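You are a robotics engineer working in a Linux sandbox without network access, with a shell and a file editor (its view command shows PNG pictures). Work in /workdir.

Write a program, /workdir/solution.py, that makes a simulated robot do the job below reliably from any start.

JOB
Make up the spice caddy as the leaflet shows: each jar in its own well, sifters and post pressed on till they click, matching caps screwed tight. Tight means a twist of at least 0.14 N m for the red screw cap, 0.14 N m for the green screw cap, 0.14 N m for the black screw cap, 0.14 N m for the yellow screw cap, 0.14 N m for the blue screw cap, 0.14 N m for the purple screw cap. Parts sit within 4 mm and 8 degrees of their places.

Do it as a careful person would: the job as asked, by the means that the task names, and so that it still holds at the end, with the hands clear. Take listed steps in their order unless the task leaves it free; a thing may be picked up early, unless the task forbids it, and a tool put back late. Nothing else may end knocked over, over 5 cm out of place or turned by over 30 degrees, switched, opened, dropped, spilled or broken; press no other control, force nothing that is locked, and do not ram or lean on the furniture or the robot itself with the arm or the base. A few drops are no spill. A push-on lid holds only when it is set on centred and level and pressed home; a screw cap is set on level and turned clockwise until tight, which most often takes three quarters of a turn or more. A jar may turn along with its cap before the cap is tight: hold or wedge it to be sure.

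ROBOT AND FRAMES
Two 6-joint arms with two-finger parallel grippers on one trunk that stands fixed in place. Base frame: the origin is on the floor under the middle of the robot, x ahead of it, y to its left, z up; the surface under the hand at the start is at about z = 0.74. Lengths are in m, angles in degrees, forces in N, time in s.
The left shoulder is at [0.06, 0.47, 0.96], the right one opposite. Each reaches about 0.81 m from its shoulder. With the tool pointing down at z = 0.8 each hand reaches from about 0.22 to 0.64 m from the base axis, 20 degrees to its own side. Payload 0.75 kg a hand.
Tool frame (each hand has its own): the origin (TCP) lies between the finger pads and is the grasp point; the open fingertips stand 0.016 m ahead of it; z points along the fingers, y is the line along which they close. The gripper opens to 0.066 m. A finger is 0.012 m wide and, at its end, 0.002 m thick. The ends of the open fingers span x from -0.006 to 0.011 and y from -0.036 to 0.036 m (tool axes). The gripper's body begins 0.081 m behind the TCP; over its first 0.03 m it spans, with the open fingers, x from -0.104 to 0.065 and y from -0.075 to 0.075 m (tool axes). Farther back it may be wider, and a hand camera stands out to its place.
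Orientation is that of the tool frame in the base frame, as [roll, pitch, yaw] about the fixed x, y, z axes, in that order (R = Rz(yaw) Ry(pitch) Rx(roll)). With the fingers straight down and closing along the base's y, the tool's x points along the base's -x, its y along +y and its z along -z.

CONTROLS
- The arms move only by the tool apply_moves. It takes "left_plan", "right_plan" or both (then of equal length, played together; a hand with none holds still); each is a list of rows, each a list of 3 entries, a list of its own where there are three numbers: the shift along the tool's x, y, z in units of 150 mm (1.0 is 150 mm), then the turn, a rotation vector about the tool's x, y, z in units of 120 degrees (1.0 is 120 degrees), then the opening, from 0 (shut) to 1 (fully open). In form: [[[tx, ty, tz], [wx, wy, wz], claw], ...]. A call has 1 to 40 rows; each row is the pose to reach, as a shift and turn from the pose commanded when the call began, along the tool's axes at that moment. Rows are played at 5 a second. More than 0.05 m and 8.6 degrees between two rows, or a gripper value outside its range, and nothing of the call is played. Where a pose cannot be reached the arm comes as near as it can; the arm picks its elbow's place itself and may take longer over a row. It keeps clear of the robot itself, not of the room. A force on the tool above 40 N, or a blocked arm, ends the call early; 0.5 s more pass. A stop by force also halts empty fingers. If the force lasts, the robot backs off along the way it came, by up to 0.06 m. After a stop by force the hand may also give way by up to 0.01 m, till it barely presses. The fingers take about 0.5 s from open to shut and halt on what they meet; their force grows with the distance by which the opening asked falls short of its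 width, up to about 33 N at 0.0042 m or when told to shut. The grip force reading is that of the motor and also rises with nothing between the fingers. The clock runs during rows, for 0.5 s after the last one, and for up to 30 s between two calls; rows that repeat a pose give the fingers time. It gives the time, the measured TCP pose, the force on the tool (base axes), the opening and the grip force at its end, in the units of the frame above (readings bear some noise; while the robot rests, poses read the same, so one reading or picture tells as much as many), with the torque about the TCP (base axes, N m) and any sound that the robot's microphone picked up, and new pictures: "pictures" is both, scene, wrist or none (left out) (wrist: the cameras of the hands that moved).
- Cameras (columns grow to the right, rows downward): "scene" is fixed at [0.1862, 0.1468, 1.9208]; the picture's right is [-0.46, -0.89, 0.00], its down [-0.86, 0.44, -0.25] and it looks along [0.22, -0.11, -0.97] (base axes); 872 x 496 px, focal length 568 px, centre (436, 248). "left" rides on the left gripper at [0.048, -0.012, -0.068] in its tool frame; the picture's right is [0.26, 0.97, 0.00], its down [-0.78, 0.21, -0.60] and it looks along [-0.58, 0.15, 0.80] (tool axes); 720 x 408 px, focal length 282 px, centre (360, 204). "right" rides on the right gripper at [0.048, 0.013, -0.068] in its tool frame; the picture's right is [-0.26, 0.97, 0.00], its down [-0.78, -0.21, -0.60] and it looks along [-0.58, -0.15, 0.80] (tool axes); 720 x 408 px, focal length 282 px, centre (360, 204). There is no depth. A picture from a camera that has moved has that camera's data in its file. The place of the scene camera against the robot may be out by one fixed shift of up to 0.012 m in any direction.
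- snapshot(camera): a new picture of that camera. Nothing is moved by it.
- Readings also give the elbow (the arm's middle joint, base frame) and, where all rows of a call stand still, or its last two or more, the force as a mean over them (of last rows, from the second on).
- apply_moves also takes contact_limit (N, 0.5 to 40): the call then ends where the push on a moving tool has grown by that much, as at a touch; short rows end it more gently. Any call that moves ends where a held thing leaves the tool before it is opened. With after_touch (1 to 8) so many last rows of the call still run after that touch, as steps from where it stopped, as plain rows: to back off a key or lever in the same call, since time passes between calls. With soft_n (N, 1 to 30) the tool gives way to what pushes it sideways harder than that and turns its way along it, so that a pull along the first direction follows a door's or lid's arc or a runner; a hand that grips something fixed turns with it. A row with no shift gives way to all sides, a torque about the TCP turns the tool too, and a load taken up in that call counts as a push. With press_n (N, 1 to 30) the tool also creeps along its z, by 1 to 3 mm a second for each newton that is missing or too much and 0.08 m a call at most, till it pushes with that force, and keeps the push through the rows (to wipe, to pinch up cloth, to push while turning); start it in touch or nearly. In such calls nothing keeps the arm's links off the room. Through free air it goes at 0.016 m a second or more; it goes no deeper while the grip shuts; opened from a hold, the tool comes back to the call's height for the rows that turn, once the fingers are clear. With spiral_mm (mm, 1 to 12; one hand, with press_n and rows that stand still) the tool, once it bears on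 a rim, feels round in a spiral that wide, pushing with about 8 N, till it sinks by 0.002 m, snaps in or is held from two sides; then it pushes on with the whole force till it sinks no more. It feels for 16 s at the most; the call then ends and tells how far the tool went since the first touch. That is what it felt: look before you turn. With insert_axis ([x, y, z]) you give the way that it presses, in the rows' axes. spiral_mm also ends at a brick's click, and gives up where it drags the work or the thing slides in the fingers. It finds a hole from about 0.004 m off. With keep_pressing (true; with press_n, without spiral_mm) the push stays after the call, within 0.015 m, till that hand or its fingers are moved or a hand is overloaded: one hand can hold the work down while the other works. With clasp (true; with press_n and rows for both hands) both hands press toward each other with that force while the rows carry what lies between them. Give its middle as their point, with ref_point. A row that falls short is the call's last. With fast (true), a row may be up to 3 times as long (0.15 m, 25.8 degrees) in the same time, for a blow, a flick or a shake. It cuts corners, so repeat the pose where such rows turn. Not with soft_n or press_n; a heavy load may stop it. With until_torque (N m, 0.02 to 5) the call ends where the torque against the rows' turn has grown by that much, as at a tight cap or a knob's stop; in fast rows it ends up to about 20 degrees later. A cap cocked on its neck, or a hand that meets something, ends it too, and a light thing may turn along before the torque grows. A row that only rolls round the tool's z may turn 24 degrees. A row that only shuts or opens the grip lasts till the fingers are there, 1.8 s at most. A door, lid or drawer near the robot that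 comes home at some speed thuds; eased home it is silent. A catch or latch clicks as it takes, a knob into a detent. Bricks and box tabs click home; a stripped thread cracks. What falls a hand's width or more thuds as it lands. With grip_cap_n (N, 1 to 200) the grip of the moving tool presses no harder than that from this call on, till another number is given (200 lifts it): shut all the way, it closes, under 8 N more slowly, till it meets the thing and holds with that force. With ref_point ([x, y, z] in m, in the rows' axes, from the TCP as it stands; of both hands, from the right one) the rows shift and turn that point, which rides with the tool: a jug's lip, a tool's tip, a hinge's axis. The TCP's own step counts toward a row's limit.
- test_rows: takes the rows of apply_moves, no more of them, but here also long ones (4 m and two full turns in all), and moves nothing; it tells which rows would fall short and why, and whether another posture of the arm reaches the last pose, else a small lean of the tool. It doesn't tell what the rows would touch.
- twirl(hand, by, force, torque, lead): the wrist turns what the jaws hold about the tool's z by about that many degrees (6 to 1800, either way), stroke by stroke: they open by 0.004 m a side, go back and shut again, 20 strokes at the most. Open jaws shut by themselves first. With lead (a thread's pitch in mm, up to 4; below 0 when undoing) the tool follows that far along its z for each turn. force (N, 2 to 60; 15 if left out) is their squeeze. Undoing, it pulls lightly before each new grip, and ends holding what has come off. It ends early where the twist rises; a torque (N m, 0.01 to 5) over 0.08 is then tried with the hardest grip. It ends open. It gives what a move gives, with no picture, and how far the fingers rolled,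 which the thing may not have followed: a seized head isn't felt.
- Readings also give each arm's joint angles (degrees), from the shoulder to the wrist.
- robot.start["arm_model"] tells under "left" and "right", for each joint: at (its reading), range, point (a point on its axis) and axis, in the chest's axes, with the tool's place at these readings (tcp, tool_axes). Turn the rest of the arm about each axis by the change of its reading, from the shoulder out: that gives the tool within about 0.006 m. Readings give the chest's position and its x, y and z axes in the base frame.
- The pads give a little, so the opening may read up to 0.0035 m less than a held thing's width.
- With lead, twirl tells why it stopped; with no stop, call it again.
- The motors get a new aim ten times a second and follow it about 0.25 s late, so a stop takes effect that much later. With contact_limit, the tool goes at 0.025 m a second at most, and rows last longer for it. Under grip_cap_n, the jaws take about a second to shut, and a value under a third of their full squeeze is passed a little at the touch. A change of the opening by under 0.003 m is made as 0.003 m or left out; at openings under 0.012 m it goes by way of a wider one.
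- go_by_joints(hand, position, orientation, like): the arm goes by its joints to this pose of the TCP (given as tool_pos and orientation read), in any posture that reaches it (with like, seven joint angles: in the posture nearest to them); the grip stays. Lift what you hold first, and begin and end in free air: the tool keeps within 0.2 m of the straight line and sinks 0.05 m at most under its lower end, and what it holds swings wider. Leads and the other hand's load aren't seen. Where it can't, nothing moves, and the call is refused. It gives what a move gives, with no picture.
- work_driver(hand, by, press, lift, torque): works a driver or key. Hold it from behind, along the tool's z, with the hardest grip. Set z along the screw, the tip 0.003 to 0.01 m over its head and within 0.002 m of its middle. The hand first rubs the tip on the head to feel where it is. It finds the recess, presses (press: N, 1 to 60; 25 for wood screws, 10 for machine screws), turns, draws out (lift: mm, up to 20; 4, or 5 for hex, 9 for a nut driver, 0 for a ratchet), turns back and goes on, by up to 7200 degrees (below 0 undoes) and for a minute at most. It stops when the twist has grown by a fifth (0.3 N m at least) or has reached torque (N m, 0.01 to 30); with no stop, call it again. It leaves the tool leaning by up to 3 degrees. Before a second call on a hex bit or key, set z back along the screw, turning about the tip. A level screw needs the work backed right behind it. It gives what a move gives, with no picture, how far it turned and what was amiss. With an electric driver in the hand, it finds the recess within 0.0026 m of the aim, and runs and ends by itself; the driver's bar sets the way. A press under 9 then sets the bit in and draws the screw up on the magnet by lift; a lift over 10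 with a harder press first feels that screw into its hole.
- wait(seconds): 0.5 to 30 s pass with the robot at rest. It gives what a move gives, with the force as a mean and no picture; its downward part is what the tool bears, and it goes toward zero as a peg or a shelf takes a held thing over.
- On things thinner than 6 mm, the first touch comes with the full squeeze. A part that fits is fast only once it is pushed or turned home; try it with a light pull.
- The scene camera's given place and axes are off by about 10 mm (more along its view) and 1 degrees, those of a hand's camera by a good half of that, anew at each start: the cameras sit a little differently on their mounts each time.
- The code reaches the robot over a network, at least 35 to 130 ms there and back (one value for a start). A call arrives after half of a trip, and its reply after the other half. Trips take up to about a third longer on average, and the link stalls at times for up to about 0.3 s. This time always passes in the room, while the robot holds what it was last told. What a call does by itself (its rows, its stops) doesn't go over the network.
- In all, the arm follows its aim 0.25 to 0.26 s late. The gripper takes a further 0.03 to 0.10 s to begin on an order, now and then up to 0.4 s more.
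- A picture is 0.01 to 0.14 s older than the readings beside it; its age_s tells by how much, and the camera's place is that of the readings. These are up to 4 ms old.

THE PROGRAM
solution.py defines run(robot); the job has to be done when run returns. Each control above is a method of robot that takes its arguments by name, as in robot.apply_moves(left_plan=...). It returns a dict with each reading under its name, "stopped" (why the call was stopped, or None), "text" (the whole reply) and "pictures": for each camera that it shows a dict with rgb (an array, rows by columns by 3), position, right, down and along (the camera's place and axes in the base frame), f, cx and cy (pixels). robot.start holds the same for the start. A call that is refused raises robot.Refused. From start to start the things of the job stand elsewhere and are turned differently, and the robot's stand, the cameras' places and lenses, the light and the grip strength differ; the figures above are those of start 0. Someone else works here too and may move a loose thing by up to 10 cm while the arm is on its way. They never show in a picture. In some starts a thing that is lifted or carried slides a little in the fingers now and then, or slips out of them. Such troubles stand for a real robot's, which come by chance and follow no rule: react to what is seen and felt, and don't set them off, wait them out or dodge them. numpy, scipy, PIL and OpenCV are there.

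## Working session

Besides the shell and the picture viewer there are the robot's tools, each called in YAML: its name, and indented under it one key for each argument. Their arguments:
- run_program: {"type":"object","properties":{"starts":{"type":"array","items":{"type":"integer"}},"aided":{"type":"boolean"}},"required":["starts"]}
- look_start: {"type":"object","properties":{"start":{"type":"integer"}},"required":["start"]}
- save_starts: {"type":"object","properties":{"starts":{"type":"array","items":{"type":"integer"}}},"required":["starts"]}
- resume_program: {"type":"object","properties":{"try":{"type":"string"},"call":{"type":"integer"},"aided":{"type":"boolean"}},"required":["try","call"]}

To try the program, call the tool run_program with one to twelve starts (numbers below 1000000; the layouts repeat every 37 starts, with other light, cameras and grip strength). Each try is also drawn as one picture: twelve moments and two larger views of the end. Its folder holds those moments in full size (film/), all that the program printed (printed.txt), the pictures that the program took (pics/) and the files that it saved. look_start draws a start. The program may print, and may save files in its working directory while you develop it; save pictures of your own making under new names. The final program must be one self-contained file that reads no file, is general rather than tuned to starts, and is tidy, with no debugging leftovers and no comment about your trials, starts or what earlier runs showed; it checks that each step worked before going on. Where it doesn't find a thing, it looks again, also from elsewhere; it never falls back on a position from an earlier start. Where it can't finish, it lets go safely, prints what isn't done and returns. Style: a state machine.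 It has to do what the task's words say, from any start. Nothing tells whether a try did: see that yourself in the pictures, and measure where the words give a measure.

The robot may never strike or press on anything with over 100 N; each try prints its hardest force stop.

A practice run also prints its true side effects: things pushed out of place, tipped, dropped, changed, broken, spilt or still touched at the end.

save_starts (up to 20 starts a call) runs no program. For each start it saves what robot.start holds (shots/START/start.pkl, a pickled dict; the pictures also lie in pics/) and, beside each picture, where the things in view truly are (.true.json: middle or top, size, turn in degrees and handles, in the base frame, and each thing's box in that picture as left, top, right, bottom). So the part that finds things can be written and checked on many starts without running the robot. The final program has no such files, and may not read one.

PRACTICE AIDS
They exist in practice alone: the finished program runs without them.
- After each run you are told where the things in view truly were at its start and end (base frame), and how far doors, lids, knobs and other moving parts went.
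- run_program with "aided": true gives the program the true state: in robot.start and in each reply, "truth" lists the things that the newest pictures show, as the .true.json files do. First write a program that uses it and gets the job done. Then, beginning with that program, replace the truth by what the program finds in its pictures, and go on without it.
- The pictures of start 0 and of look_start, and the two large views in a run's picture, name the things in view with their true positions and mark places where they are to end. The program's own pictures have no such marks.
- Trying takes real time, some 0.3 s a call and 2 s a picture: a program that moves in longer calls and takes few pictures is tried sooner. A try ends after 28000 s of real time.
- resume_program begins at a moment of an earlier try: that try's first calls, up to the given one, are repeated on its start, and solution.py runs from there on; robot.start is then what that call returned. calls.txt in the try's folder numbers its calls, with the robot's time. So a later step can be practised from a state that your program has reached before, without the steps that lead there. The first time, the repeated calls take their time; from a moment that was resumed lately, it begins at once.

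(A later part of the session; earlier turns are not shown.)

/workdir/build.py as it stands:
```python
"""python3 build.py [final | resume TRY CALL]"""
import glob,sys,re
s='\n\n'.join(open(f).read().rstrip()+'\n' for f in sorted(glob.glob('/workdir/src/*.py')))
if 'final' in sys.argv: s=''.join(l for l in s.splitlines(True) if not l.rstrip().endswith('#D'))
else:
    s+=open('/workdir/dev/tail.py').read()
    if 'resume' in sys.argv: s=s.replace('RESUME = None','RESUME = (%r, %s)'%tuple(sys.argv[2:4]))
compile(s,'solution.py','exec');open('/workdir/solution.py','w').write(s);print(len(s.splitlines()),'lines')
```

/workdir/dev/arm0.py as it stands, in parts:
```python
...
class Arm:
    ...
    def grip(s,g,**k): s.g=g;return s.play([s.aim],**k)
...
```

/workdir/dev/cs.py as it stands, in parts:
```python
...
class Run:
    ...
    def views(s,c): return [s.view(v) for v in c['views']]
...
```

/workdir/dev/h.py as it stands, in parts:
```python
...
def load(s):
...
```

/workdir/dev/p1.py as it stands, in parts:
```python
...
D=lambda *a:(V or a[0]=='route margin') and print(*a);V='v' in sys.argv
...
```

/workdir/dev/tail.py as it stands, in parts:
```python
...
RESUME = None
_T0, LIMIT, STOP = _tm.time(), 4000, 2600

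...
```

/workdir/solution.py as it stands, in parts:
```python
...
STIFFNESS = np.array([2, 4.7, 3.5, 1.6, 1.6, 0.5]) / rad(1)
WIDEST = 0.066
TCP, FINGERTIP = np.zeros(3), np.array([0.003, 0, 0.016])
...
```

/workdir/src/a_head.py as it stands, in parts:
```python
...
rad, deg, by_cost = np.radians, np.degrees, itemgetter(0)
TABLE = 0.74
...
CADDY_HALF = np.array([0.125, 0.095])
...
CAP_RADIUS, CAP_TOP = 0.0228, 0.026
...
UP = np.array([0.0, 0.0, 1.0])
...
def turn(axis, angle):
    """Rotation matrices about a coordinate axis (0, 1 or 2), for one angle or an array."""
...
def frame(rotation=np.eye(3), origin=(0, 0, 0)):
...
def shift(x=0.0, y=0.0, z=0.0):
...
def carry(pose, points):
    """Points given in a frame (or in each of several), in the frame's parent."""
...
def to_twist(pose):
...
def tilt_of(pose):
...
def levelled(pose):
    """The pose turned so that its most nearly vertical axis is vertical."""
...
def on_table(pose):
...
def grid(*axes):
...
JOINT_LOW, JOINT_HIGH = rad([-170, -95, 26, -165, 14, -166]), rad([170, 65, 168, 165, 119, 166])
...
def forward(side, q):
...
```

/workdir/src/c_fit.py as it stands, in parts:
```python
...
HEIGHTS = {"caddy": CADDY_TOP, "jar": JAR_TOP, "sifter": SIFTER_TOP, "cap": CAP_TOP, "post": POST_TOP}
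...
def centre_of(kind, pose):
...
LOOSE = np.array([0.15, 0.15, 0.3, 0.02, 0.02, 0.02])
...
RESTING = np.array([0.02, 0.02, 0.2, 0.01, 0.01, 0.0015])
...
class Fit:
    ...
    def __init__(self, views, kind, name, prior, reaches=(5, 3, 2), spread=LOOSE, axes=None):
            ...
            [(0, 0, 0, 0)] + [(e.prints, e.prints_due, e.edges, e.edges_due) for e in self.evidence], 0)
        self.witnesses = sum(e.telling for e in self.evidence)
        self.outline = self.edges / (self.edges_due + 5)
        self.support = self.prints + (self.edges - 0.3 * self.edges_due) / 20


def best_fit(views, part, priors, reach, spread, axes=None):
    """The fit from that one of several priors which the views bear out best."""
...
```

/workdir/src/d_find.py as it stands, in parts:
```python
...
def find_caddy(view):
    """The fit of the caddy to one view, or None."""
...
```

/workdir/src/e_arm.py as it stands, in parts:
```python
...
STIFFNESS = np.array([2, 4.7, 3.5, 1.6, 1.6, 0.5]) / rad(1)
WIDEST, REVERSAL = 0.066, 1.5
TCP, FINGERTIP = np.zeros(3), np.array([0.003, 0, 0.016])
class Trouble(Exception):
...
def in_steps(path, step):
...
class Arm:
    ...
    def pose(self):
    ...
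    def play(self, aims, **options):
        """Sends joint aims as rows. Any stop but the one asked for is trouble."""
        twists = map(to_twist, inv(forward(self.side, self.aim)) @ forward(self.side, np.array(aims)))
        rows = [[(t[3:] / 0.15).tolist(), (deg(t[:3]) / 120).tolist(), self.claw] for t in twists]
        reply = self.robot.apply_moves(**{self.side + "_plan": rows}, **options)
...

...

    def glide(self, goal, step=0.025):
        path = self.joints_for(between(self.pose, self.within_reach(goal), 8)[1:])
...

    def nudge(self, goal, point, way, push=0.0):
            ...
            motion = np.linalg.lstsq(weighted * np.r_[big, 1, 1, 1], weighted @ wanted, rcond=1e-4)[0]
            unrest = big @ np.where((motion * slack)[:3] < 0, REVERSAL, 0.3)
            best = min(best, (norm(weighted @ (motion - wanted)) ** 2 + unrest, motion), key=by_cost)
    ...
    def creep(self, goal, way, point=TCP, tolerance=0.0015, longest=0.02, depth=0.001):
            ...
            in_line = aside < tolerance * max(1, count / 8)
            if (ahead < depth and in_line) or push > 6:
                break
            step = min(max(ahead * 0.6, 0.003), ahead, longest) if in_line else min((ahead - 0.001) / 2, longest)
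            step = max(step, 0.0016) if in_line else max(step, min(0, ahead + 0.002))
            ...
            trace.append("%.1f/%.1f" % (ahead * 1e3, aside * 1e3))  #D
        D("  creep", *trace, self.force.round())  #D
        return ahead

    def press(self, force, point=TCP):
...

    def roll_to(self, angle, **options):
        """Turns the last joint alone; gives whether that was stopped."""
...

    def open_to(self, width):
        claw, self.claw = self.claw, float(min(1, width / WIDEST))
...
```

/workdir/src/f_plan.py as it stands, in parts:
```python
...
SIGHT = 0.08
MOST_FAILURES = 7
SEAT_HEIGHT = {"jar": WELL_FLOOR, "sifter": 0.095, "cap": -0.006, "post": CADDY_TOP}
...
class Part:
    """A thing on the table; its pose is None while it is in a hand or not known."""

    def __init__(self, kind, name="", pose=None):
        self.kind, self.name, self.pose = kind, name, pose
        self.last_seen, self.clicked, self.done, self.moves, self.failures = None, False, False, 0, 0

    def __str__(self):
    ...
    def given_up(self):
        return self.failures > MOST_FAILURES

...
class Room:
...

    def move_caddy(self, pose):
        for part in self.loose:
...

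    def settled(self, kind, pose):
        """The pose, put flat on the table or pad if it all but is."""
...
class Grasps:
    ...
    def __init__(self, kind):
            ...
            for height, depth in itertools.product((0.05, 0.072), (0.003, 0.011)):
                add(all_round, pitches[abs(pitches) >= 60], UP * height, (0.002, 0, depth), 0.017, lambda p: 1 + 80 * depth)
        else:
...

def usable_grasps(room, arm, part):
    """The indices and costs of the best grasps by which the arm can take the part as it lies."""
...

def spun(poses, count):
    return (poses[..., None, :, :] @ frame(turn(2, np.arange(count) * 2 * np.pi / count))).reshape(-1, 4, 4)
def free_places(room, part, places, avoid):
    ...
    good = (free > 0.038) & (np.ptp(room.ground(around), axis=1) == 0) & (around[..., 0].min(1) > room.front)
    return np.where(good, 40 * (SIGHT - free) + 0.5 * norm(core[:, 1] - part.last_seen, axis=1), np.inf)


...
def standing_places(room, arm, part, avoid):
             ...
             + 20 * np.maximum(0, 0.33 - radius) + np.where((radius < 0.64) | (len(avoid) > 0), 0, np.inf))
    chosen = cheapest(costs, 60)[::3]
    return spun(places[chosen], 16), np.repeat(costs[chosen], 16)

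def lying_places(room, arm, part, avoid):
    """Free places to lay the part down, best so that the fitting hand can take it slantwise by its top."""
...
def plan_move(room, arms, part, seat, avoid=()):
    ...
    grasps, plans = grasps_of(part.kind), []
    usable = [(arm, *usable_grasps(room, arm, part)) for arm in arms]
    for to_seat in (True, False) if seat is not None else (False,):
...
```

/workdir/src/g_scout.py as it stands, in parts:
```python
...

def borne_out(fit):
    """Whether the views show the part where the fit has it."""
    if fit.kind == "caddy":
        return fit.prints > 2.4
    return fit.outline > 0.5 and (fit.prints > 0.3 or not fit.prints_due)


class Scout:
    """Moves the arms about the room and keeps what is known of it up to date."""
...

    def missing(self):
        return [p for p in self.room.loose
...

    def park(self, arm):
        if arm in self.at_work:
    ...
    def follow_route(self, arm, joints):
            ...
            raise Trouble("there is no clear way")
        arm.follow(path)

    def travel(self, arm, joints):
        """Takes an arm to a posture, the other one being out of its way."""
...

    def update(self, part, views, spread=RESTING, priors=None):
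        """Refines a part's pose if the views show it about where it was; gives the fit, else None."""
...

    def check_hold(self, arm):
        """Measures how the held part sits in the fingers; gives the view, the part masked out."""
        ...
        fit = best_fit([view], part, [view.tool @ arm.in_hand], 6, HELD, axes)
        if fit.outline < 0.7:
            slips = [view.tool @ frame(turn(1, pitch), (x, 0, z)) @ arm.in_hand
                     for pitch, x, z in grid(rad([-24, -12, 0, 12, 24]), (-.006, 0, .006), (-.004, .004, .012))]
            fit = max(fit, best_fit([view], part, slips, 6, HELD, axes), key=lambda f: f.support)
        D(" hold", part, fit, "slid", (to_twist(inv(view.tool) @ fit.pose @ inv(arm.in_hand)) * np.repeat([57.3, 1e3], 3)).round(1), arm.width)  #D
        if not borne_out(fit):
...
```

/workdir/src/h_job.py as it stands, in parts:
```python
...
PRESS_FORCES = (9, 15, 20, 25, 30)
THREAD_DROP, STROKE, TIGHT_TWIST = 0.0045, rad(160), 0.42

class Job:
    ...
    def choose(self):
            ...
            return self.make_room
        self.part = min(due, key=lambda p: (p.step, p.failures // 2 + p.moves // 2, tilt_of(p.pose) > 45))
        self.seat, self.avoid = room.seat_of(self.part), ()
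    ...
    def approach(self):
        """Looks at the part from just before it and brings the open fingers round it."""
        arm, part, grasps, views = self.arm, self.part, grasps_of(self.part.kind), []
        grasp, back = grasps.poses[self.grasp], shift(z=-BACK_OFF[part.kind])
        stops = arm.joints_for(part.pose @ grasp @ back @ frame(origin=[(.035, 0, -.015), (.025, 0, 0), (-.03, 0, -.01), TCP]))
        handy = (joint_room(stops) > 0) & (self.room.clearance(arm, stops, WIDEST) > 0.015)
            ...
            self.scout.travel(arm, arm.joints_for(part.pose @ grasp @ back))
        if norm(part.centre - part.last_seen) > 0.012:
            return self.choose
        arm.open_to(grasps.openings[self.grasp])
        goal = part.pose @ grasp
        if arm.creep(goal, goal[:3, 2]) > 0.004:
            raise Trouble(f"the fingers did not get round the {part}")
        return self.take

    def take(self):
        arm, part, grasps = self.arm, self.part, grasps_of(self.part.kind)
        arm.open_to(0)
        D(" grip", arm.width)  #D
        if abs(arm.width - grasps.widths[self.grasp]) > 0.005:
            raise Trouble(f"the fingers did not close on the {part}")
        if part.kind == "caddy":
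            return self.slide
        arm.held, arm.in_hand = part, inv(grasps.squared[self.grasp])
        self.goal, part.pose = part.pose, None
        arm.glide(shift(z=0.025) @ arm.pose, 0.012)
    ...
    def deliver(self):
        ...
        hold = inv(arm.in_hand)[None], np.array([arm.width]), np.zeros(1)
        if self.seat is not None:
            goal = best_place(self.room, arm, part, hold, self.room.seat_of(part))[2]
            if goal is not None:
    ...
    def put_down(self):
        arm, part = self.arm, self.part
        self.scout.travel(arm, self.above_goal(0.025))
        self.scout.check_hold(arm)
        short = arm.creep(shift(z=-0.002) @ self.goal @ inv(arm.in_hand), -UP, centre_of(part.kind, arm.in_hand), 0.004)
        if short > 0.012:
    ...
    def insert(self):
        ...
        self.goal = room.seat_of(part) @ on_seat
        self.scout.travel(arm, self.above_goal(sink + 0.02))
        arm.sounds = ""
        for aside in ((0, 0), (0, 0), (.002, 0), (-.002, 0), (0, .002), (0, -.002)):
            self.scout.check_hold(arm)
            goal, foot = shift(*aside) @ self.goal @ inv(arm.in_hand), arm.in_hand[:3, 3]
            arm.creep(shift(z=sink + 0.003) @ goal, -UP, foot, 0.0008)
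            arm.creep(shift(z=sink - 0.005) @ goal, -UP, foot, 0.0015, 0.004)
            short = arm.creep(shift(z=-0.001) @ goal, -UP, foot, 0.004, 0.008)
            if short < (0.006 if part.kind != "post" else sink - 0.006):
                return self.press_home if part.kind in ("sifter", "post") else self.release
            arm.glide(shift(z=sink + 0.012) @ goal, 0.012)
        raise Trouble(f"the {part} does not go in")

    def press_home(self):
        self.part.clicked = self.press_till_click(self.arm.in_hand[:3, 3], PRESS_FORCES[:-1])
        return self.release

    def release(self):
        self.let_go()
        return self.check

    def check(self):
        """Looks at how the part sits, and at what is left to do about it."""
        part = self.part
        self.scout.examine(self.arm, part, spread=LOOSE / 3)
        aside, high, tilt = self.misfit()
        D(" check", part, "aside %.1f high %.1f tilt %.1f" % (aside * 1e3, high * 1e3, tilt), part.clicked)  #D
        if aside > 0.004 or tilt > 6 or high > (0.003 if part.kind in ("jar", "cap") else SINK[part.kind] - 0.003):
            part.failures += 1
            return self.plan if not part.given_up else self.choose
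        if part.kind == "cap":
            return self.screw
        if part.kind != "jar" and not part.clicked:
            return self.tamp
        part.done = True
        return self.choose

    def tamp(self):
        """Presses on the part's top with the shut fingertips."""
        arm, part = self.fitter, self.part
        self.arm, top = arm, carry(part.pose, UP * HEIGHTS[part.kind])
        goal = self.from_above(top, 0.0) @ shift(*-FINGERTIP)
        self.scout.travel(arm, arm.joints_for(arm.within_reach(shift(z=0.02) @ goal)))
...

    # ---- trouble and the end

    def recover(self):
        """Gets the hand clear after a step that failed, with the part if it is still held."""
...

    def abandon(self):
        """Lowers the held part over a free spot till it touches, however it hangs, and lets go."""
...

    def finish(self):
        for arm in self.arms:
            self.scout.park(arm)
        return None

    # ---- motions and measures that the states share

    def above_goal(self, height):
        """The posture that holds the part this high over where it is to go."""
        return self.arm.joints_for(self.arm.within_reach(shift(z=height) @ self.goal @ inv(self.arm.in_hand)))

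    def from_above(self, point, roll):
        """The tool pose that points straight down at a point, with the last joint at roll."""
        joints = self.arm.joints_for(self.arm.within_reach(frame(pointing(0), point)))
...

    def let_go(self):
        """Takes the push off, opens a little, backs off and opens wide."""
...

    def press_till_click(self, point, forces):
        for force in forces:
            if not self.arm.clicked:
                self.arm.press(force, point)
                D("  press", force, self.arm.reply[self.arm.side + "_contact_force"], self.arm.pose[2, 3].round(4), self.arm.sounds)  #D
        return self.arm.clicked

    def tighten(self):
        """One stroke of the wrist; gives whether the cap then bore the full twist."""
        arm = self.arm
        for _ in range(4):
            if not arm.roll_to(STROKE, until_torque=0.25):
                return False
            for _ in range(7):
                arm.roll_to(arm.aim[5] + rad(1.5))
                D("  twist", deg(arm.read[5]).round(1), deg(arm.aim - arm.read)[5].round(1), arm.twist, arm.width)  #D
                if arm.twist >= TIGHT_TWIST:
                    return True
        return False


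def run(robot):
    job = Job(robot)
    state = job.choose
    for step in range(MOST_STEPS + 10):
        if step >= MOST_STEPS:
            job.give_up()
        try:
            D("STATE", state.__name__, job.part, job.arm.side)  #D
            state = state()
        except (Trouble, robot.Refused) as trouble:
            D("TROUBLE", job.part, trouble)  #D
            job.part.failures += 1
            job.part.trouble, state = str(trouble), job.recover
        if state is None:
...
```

```bash
cd /workdir; cp -r src /tmp/src_bak1; python3 - <<'E'
from dev.ed import *
# ---- arm
sub('e','WIDEST, REVERSAL = 0.066, 1.5','WIDEST = 0.066')
sub('e','< 0, REVERSAL, 0.3)','< 0, 1.5, 0.3)')
sub('e','''        twists = map(to_twist, inv(forward(self.side, self.aim)) @ forward(self.side, np.array(aims)))
''','''        steps = inv(forward(self.side, self.aim)) @ forward(self.side, np.array(aims))
        twists = np.unwrap([to_twist(step) for step in steps], axis=0)
''')
cut('e','    def roll_to(','    def open_to(','''    def roll_to(self, angle, step=10, **options):
        """Turns the last joint alone, by step degrees a row; gives whether that was stopped."""
        ends = np.array([self.aim, np.r_[self.aim[:5], angle]])
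        return bool(self.play(in_steps(ends, rad(step))[1:], **options)["stopped"])

''')
sub('e','''    def glide(self''','''    def resync(self):
        """In free air, a large bias means that the commanded pose is not where it is thought to be."""
        if abs(self.bias - SAG)[[0, 1, 2, 4]].max() > rad(2):
            D("resync", deg(self.bias).round(1))  #D
            self.aim, self.bias = self.aim - self.bias + SAG, SAG

    def glide(self''')
sub('e','''            if (ahead < depth and in_line) or push > 6:
                break
''','''            if (ahead < depth and in_line) or push > 6:
                break
''')
sub('e','''        D("  creep", *trace, self.force.round())  #D
''','''        D("  creep", *trace, self.force.round())  #D
        self.pushing = push > 0
''') if False else None
# ---- plan
sub('f','MOST_FAILURES = 7','MOST_FAILURES, MOST_MOVES = 8, 10')
sub('f','''        self.last_seen, self.clicked, self.done, self.moves, self.failures = None, False, False, 0, 0
''','''        self.last_seen, self.clicked, self.done = None, False, False
        self.moves, self.failures, self.trouble = 0, 0, ""
''')
sub('f','return self.failures > MOST_FAILURES','return self.failures > MOST_FAILURES or self.moves > MOST_MOVES')
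cut('f','    def move_caddy(','    def settled(','''    def on_caddy(self, part):
        return part.pose is not None and (abs(carry(inv(self.caddy.pose), part.centre)[:2]) < CADDY_HALF).all()

    def move_caddy(self, pose):
        for part in filter(self.on_caddy, self.loose):
            part.pose = pose @ inv(self.caddy.pose) @ part.pose
        self.caddy.pose = pose

''')
cut('f','def usable_grasps(','def spun(','''def usable_grasps(room, arm, part, pose, among=slice(None)):
    """The indices and costs of the best grasps by which the arm can take the part at this pose."""
    grasps = grasps_of(part.kind)
    poses = pose @ grasps.poses
    backs = poses @ shift(z=-BACK_OFF[part.kind])
    costs = np.where(arm.reaches(backs), grasps.costs + posture_cost(arm, poses), np.inf)
    chosen = cheapest(costs, len(costs))[among]
    for some in np.array_split(chosen, len(chosen) // 150 + 1) if len(chosen) else ():
        costs[some] += crowding_cost(room, arm, poses[some], backs[some], grasps.openings[some], [part])
    chosen = chosen[cheapest(costs[chosen], 80)]
    return chosen, costs[chosen]


''')
sub('f','usable_grasps(room, arm, part)) for','usable_grasps(room, arm, part, part.pose)) for')
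sub('f','''    return np.where(good, 40 * (SIGHT - free) + 0.5 * norm(core[:, 1] - part.last_seen, axis=1), np.inf)
''','''    away = norm(core[:, 1] - part.last_seen, axis=1)
    return np.where(good, 40 * (SIGHT - free) + 0.5 * away + part.moves * (away < 0.05), np.inf)
''')
cut('f','    chosen = cheapest(costs, 60)[::3]','def lying_places','''    chosen, turns = cheapest(costs, 60)[::3], 16
    places, costs = spun(places[chosen], turns).reshape(-1, turns, 4, 4), costs[chosen, None] + np.zeros(turns)
    distinct = turns // 4 if part.kind == "jar" else 1
    for i, k in np.ndindex(len(places), distinct):
        taking = usable_grasps(room, room.fitter, part, places[i, k], slice(0, 120 // distinct, 5 - distinct))[1]
        costs[i, k::distinct] += taking.min(initial=3 if len(avoid) else 12)
    return places.reshape(-1, 4, 4), costs.ravel()


''')
# ---- scout
cut('g','def borne_out(','class Scout','''def borne_out(fit):
    """Whether the views show the part where the fit has it."""
    if fit.kind == "caddy":
        return fit.prints > (1.4 if fit.moved < 0.005 else 2.4)
    return fit.outline + 0.35 * (fit.prints / fit.prints_due if fit.prints_due else 0.5) > 0.68


''')
sub('c','''        self.witnesses = sum(e.telling for e in self.evidence)
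''','''        self.witnesses, self.moved = sum(e.telling for e in self.evidence), norm((self.pose - prior)[:3, 3])
''')
cut('g','    def missing(self)','    def park(','''    def unseen(self):
        return [p for p in self.room.loose if p.pose is None and all(arm.held is not p for arm in self.arms)]

    def missing(self):
        return [p for p in self.unseen() if not p.given_up]

    def lowest(self):
        """How low a hand may cross the table."""
        return TALLEST + 0.05 if any(p.kind == "jar" for p in self.unseen()) else TABLE + 0.08 * bool(self.unseen())

''')
sub('g','''        arm.follow(path)
''','''        arm.follow(path)
        arm.resync()
''')
cut('g','    def update(self','    def check_hold(','''    def update(self, part, views, spread=RESTING):
        """Refines a part's pose if the views show it about where it was; gives the fit, else None."""
        prior = levelled(part.pose) if part.kind in ("sifter", "cap") and tilt_of(part.pose) < 8 else part.pose
        fit = best_fit(views, part, [prior], 9, spread)
        if not borne_out(fit):
            fit = best_fit(views, part, spun(prior, 36 if part.kind == "cap" else 1), 20, spread)
        if part.kind == "caddy" and not borne_out(fit):
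            afresh = find_caddy(views[-1])
            fit = best_fit(views, part, [on_table(afresh.pose)], 9, spread) if afresh else fit
        D(" update", part, fit, "moved", ((fit.pose - part.pose)[:3, 3] * 1e3).round(1))  #D
        if not borne_out(fit):
            return None
        if part.kind == "caddy":
            self.room.move_caddy(fit.pose)
        part.pose = fit.pose
        return fit

    def measure(self, arm, part, views, near, spread):
        """Adds views till the part is measured from two sides; gives whether it is there at all."""
        for _ in range(4):
            views.append(self.look(arm, features_of(part), views, near, haste=0.6))
            fit = len(views) > 1 and self.update(part, views, spread)
            if fit and fit.witnesses > 1 and (part.kind != "caddy" or fit.prints > 4):
                break
        return bool(fit)

    def examine(self, arm, part, views=(), near=None, spread=RESTING):
        """Measures a part afresh; one that is not there, nor has gone along with the caddy, goes missing."""
        room, near = self.room, arm.read if near is None else near
        if self.measure(arm, part, list(views), near, spread):
            return
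        if room.on_caddy(part):
            if not self.measure(arm, room.caddy, [], near, RESTING):
                raise Trouble("the caddy is not where it was")
            if part is room.caddy or self.measure(arm, part, [], near, spread):
                return
        if not part.done:
            part.last_seen, part.pose = part.centre, None
        raise Trouble(f"the {part} is not where it was")

''')
sub('g','''        if fit.outline < 0.7:
            slips = [view.tool @ frame(turn(1, pitch), (x, 0, z)) @ arm.in_hand
                     for pitch, x, z in grid(rad([-24, -12, 0, 12, 24]), (-.006, 0, .006), (-.004, .004, .012))]
''','''        if fit.outline < 0.7:
            spins = rad([-14, 0, 14] if part.kind == "cap" else [0])
            slips = [view.tool @ frame(turn(1, pitch), (x, 0, z)) @ arm.in_hand @ frame(turn(2, spin))
                     for pitch, x, z, spin in grid(rad([-24, -12, 0, 12, 24]), (-.006, 0, .006), (-.004, .004, .012), spins)]
''')
# ---- job
sub('h','THREAD_DROP, STROKE, TIGHT_TWIST = 0.0045, rad(160), 0.42','''THREAD_PITCH, STROKE, TIGHT_TWIST = 0.003, rad(160), 0.38
MOST_STEPS = 1000''')
sub('h','p.failures // 2 + p.moves // 2, tilt_of(p.pose) > 45))','p.failures // 2 + p.moves // 4, -p.moves, tilt_of(p.pose) > 45))')
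sub('h','(.035, 0, -.015), (.025, 0, 0)','(.05, 0, -.015), (.035, 0, -.01), (.025, 0, 0)')
sub('h','''        if norm(part.centre - part.last_seen) > 0.012:
            return self.choose
''','''        if norm(part.centre - part.last_seen) > 0.012:
            part.moves += 1
            return self.choose
''')
sub('h','''        goal = part.pose @ grasp
        if arm.creep(goal, goal[:3, 2]) > 0.004:
            raise Trouble(f"the fingers did not get round the {part}")
        return self.take

    def take(self):
        arm, part, grasps = self.arm, self.part, grasps_of(self.part.kind)
        arm.open_to(0)
        D(" grip", arm.width)  #D
        if abs(arm.width - grasps.widths[self.grasp]) > 0.005:
            raise Trouble(f"the fingers did not close on the {part}")
''','''        return self.take

    def take(self):
        arm, part, grasps = self.arm, self.part, grasps_of(self.part.kind)
        self.grip(part.pose @ grasps.poses[self.grasp], grasps.widths[self.grasp])
''')
sub('h','"""Looks at the part from just before it and brings the open fingers round it."""','"""Looks at the part again from just before it."""')
sub('h','''        arm.held, arm.in_hand = part, inv(grasps.squared[self.grasp])
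''','''        arm.held, arm.in_hand, arm.sounds = part, inv(grasps.squared[self.grasp]), ""
''')
sub('f','UP * height, (0.002, 0, depth), 0.017,','UP * height, (0.002, 0, depth), 0.016,')
sub('h','''        if self.seat is not None:
            goal = best_place''','''        if self.seat is not None and not part.given_up:
            goal = best_place''')
sub('h','shift(z=-0.002) @ self.goal @ inv(arm.in_hand), -UP, centre_of(part.kind, arm.in_hand), 0.004)','shift(z=-0.0005) @ self.goal @ inv(arm.in_hand), -UP, centre_of(part.kind, arm.in_hand), 0.004)')
sub('h','''        self.scout.travel(arm, self.above_goal(0.025))
        self.scout.check_hold(arm)
''','''        self.hover(0.025)
''')
cut('h','''        self.scout.travel(arm, self.above_goal(sink + 0.02))''','    # ---- trouble and the end','''        for aside in ((0, 0), (0, 0), (.002, 0), (-.002, 0), (0, .002), (0, -.002)):
            self.hover(sink + 0.016)
            goal, foot = shift(*aside) @ self.goal @ inv(arm.in_hand), arm.in_hand[:3, 3]
            arm.creep(shift(z=sink + 0.002) @ goal, -UP, foot, 0.0011, depth=0.002)
            short = sink - 0.005 + arm.creep(shift(z=sink - 0.005) @ goal, -UP, foot, 0.0018, 0.004)
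            if short < sink - 0.0025 and not arm.clicked:
                short = arm.creep(shift(z=-0.001) @ goal, -UP, foot, 0.004, 0.008)
            if short < (0.006 if part.kind != "post" else sink - 0.006) or arm.clicked:
                return self.press_home if part.kind in ("sifter", "post") else self.release
            arm.glide(shift(z=sink + 0.016) @ goal, 0.012)
        raise Trouble(f"the {part} does not go in")

    def press_home(self):
        self.press_till_click(self.arm.in_hand[:3, 3], PRESS_FORCES[:-1])
        return self.release

    def release(self):
        self.let_go()
        self.part.clicked = self.arm.clicked
        return self.check

    def check(self):
        """Looks at how the part sits, and at what is left to do about it."""
        part = self.part
        if part.clicked and part.kind in ("sifter", "post"):
            part.pose, part.done = self.room.seat_of(part), True
            return self.choose
        if part.kind == "post":
            return self.tamp
        self.scout.examine(self.arm, part, spread=LOOSE / 3)
        aside, high, tilt = self.misfit()
        D(" check", part, "aside %.1f high %.1f tilt %.1f" % (aside * 1e3, high * 1e3, tilt), part.clicked)  #D
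        if aside > 0.004 or tilt > 6 or high > (0.006 if part.kind == "sifter" else 0.003):
            part.failures += 1
            return self.plan if not part.given_up else self.choose
        part.done = part.kind == "jar"
        return {"jar": self.choose, "sifter": self.tamp, "cap": self.reach_cap}[part.kind]

    def tamp(self):
        """Presses on the part's top with the shut fingertips."""
        arm, part = self.fitter, self.part
        self.arm, top = arm, carry(part.pose, UP * HEIGHTS[part.kind])
        goal = self.from_above(top, 0.0) @ shift(*-FINGERTIP)
        self.scout.travel(arm, arm.joints_for(arm.within_reach(shift(z=0.02) @ goal)))
        arm.open_to(0)
        arm.sounds = ""
        felt = arm.creep(shift(z=-0.008) @ goal, -UP, FINGERTIP, longest=0.008) > 0.002
        if felt:
            self.press_till_click(FINGERTIP, PRESS_FORCES)
        part.clicked = arm.clicked
        arm.glide(shift(z=0.03) @ goal)
        arm.open_to(WIDEST)
        if part.clicked:
            return self.check
        if not felt:
            part.last_seen, part.pose = part.centre, None
        raise Trouble(f"the {part} did not click")

    def reach_cap(self):
        """Brings the open hand over the cap on its jar and looks at it once more."""
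        self.arm = arm = self.fitter
        self.scout.travel(arm, arm.joints_for(arm.within_reach(shift(z=0.035) @ self.round_cap())))
        if not self.scout.update(self.part, [arm.view()]):
            raise Trouble(f"the {self.part} is not to be seen on its jar")
        return self.screw

    def screw(self):
        """Turns the cap clockwise, stroke by stroke, till a fresh grip finds it tight."""
        arm, cap, tight = self.arm, self.part, False
        for _ in range(8):
            arm.open_to(0.06)
            arm.roll_to(-STROKE, 20)
            self.grip(self.round_cap(), 2 * CAP_RADIUS)
            arm.press(3)
            if tight and self.bears_twist():
                self.let_go()
                return self.check_cap
            tight = arm.roll_to(STROKE, until_torque=0.17) and self.bears_twist()
            turned = arm.read[5] + STROKE
            cap.pose = shift(z=-THREAD_PITCH * turned / rad(360)) @ cap.pose @ frame(turn(2, -turned))
            arm.press(0)
        raise Trouble(f"the {cap} does not get tight")

    def check_cap(self):
        """A tight cap is level and has gone down its thread."""
        cap = self.part
        self.scout.examine(self.arm, cap, spread=LOOSE / 3)
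        _, high, tilt = self.misfit()
        D(" screwed", cap, "aside %.1f high %.1f tilt %.1f" % (_ * 1e3, high * 1e3, tilt))  #D
        if high > -0.0015 or tilt > 6:
            raise Trouble(f"the {cap} is not down on its jar")
        cap.done = True
        return self.choose

''')
cut('h','    def recover(self)','    def abandon(','''    def setback(self, trouble):
        self.part.failures, self.part.trouble = self.part.failures + 1, str(trouble)
        return self.recover if self.part.failures < 2 * MOST_FAILURES else self.finish

    def recover(self):
        """Gets the hand clear after a step that failed, with the part if it is still held."""
        arm, part = self.arm, self.arm.held
        arm.bias = SAG
        arm.press(0)
        if part and arm.width < 0.008:
            part.last_seen, arm.held = arm.pose[:3, 3], None
        if not arm.held:
            self.let_go()
            return self.choose
        if arm.clicked:
            return self.release
        arm.glide(shift(z=0.03) @ arm.pose, 0.012)
        if part.failures % 2 == 0:
            self.seat = None
        return self.deliver if part.failures % 3 else self.abandon

''')
cut('h','    def finish(self)','    # ---- motions and','''    def finish(self):
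        """Takes both hands out of the way and tells what is not done."""
        for arm in self.arms * 2:
            try:
                self.scout.park(arm)
            except (Trouble, arm.robot.Refused) as trouble:
                print(f"The {arm.side} arm is not parked: {trouble}")
        for part in self.room.loose:
            if not part.done:
                print(f"Not done: the {part} ({part.trouble or self.room.caddy.trouble or 'an earlier step is open'})")
        return None

''')
sub('h','''    def from_above(self''','''    def hover(self, height):
        """Holds the part over where it is to go, once it has stopped shifting in the fingers."""
        for _ in range(3):
            before = self.arm.in_hand
            self.scout.travel(self.arm, self.above_goal(height))
            self.scout.check_hold(self.arm)
            if norm((self.arm.in_hand - before)[:3, 3]) < 0.003:
                break

    def round_cap(self):
        return self.from_above(self.part.centre + UP * 0.002, -STROKE)

    def from_above(self''')
sub('h','''    def let_go(self):''','''    def grip(self, goal, width):
        """Brings the open fingers to the goal and shuts them on something of this width."""
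        arm = self.arm
        short = arm.creep(goal, goal[:3, 2], tolerance=0.0013)
        if short > 0.004:
            raise Trouble(f"the fingers did not get round the {self.part}")
        if short > 0.001:
            arm.press(0)
        arm.open_to(0)
        D(" grip", arm.width)  #D
        if not -0.004 < arm.width - width < 0.0015:
            raise Trouble(f"the fingers did not close on the {self.part}")

    def let_go(self):''')
cut('h','    def press_till_click(','','''    def press_till_click(self, point, forces):
        """Presses ever harder, unless the part gives way without a click."""
        arm, lowest = self.arm, self.arm.pose[2, 3] - SINK[self.part.kind]
        for force in forces:
            if not arm.clicked and arm.pose[2, 3] > lowest:
                arm.press(force, point)
                D("  press", force, arm.force, arm.pose[2, 3].round(4), arm.sounds)  #D

    def bears_twist(self):
        """Turns on by small steps; gives whether the cap then holds against the full twist."""
        arm = self.arm
        for _ in range(14):
            arm.roll_to(min(arm.aim[5] + rad(1.3), JOINT_HIGH[5]))
            D("  twist", deg(arm.read[5]).round(1), deg(arm.aim - arm.read)[5].round(1), arm.twist, arm.width)  #D
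            if arm.twist >= TIGHT_TWIST:
                return True
        return False


def run(robot):
    job = Job(robot)
    state = job.choose
    for step in itertools.count():
        if step > MOST_STEPS and state == job.choose:
            state = job.finish
        try:
            D("STATE", state.__name__, job.part, job.arm.side)  #D
            state = state()
        except (Trouble, robot.Refused) as trouble:
            D("TROUBLE", job.part, trouble)  #D
            state = job.setback(trouble)
        if state is None:
            return
''')
E
python3 build.py && python3 dev/lint.py; cat dev/p1.py | head -40
```

```text
2297 lines
unused []
long lines 24
import pickle,sys,time,glob,json
from types import SimpleNamespace as NS
D=lambda *a:(V or a[0]=='route margin') and print(*a);V='v' in sys.argv
for f in sorted(glob.glob('/workdir/src/[a-f]_*.py')): exec(compile(open(f).read(),f,'exec'))
np.set_printoptions(suppress=True,linewidth=200)
R=pickle.load(open('dev/rooms.pkl','rb'));st=pickle.load(open('shots/0/start.pkl','rb'))
def sim(room):
    arms=[Arm(NS(start=st),h) for h in SHOULDERS];out=[];room.fitter=arms[0]
    def go(arm,G):
        q=arm.joints_for(arm.within_reach(G));p=route(room,arm,q);arm.read=q
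        if p is None: out.append('NOROUTE')
    def move(part,seat,avoid=()):
        part.last_seen=part.centre;p=plan_move(room,arms,part,seat,avoid)
        if p is None: out.append(f'FAIL {part} {part.centre.round(2)} t{tilt_of(part.pose):.0f}');part.pose=seat if part.kind=='caddy' or seat is not None else None;return True
        arm,g,s=p;G=grasps_of(part.kind);arm.width=G.openings[g];arm.claw=arm.width/WIDEST;go(arm,part.pose@G.poses[g]@shift(z=-BACK_OFF[part.kind]))
        if part.kind=='caddy': part.pose=seat;out.append(f'caddy{G.pitches[g]}');return True
        arm.read=arm.joints_for(arm.within_reach(shift(z=.03)@part.pose@G.poses[g]));part.pose=None;arm.held=part;arm.in_hand=inv(G.squared[g]);arm.width=G.widths[g];arm.claw=0
        c,_,goal=best_place(room,arm,part,(G.squared[[g]],G.widths[[g]],np.zeros(1)),s,avoid)
        go(arm,shift(z=.025+SINK[part.kind]*(s is not None))@goal@G.squared[g]);arm.held=None;part.pose=goal;part.moves+=1
        arm.read=arm.joints_for(arm.within_reach(goal@G.squared[g]@shift(z=-BACK_OFF[part.kind])))
        out.append(f"{part.kind[0]}{part.name[:2].lower() if part.kind=='jar' else ''}{arm.side[0].upper()}{G.pitches[g]}{'' if s is not None else '>' if tilt_of(goal)<5 else '_'}");return s is not None
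    if well_reach(room.caddy.pose)>WELL_REACH:
        b=caddy_berth(room)
        if b is None: return 'NO BERTH'
        out.append(f'{(b-room.caddy.pose)[:2,3].round(2)} {deg(yaw_of(b)-yaw_of(room.caddy.pose)):.0f} r{well_reach(b):.3f}')
        tr=between(room.caddy.pose,b,4)
        for p in in_the_way(room,b): move(p,None,tr)
        move(room.caddy,b)
    for p in room.loose:
        seat=room.caddy.pose@shift(*WELLS.get(p.name,np.zeros(3))+UP*dict(jar=WELL_FLOOR,sifter=.105,cap=.099,post=CADDY_TOP)[p.kind])
        if p.pose is None: p.pose=seat
        else:
            for i in range(4):
                if move(p,seat): break
        p.done=True
    return ' '.join(out)
for s,r in R.items():
    if sys.argv[1:] and str(s) not in sys.argv: continue
    room=Room(None);room.front,room.wall=r['edges'];room.leaflet.pose=r['leaflet'];room.pads=[Part('pad',pose=p) for p in r['pads']]
    for k,n,p in r['parts']: (room.caddy if k=='caddy' else room.part(k,n)).pose=p
```

```bash
cd /workdir; python3 - <<'E'
from dev.ed import *
sub('h','part.clicked','part.home',0)
sub('f','self.last_seen, self.clicked, self.done','self.last_seen, self.home, self.done')
sub('f','''    """A thing on the table; its pose is None while it is in a hand or not known."""''','''    """A thing on the table; its pose is None while it is in a hand or not known.

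    It is home once it has clicked or come tight, and done once that has been checked.
    """''')
sub('h','arm, cap, tight = self.arm, self.part, False','arm, cap = self.arm, self.part')
sub('h','if tight and self.bears','if cap.home and self.bears')
sub('h','            tight = arm.roll_to','            cap.home = arm.roll_to')
sub('dev/tail.py','_tm.time(), 4000, 2600','_tm.time(), 5400, 3000')
E
python3 build.py && python3 dev/lint.py; timeout 500 python3 dev/p1.py 2>&1 | cut -c1-330 | head -30
```

```text
2300 lines
unused []
long lines 24
```

```bash
cd /workdir; tail -5 dev/p1.py; python3 -c "
import pickle;print(list(pickle.load(open('dev/rooms.pkl','rb'))))"; timeout 200 python3 -u dev/p1.py 45 54 2>&1 | cut -c1-400
```

```text
for s,r in R.items():
    if sys.argv[1:] and str(s) not in sys.argv: continue
    room=Room(None);room.front,room.wall=r['edges'];room.leaflet.pose=r['leaflet'];room.pads=[Part('pad',pose=p) for p in r['pads']]
    for k,n,p in r['parts']: (room.caddy if k=='caddy' else room.part(k,n)).pose=p
    t=time.time();print(s,sim(room),'%.0fs'%(time.time()-t))
[38, 39, 44, 45, 46, 48, 50, 54, 57, 60]
route margin 0.0009 True 2 [0.022 0.028] [[0.39, 0.17, 0.89], [0.49, 0.61, 0.83]]
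45 [-0.07  0.08] 0 r0.569 jsaL0> jpeL0> jthL0> caddy0 jonL0 jsaL0 jmuL0 jpeL0 jthL0 jpaL105_ jpaL45 sR20> sL0 sR20> sL0 sR0> sL20 sR20 sL10 sR20> sL10 cR20> cL10 cL10 cR0> cL0 cR20 cR0> cL0 cR10> cL0 pL60 63s
54 [-0.18  0.09] -12 r0.571 jpeL0> jthL0> sR0> caddy20 jonL0 jsaL0 jmuL0 jpeL0 jthL0 jpaL15 sR20 sR0> sL20 sR0> sL20 sR10 sL20 cR20 cR10> cL20 cR0> cL20 cR10 cR30 cR30> cL20 pL90_ pL45 37s
```

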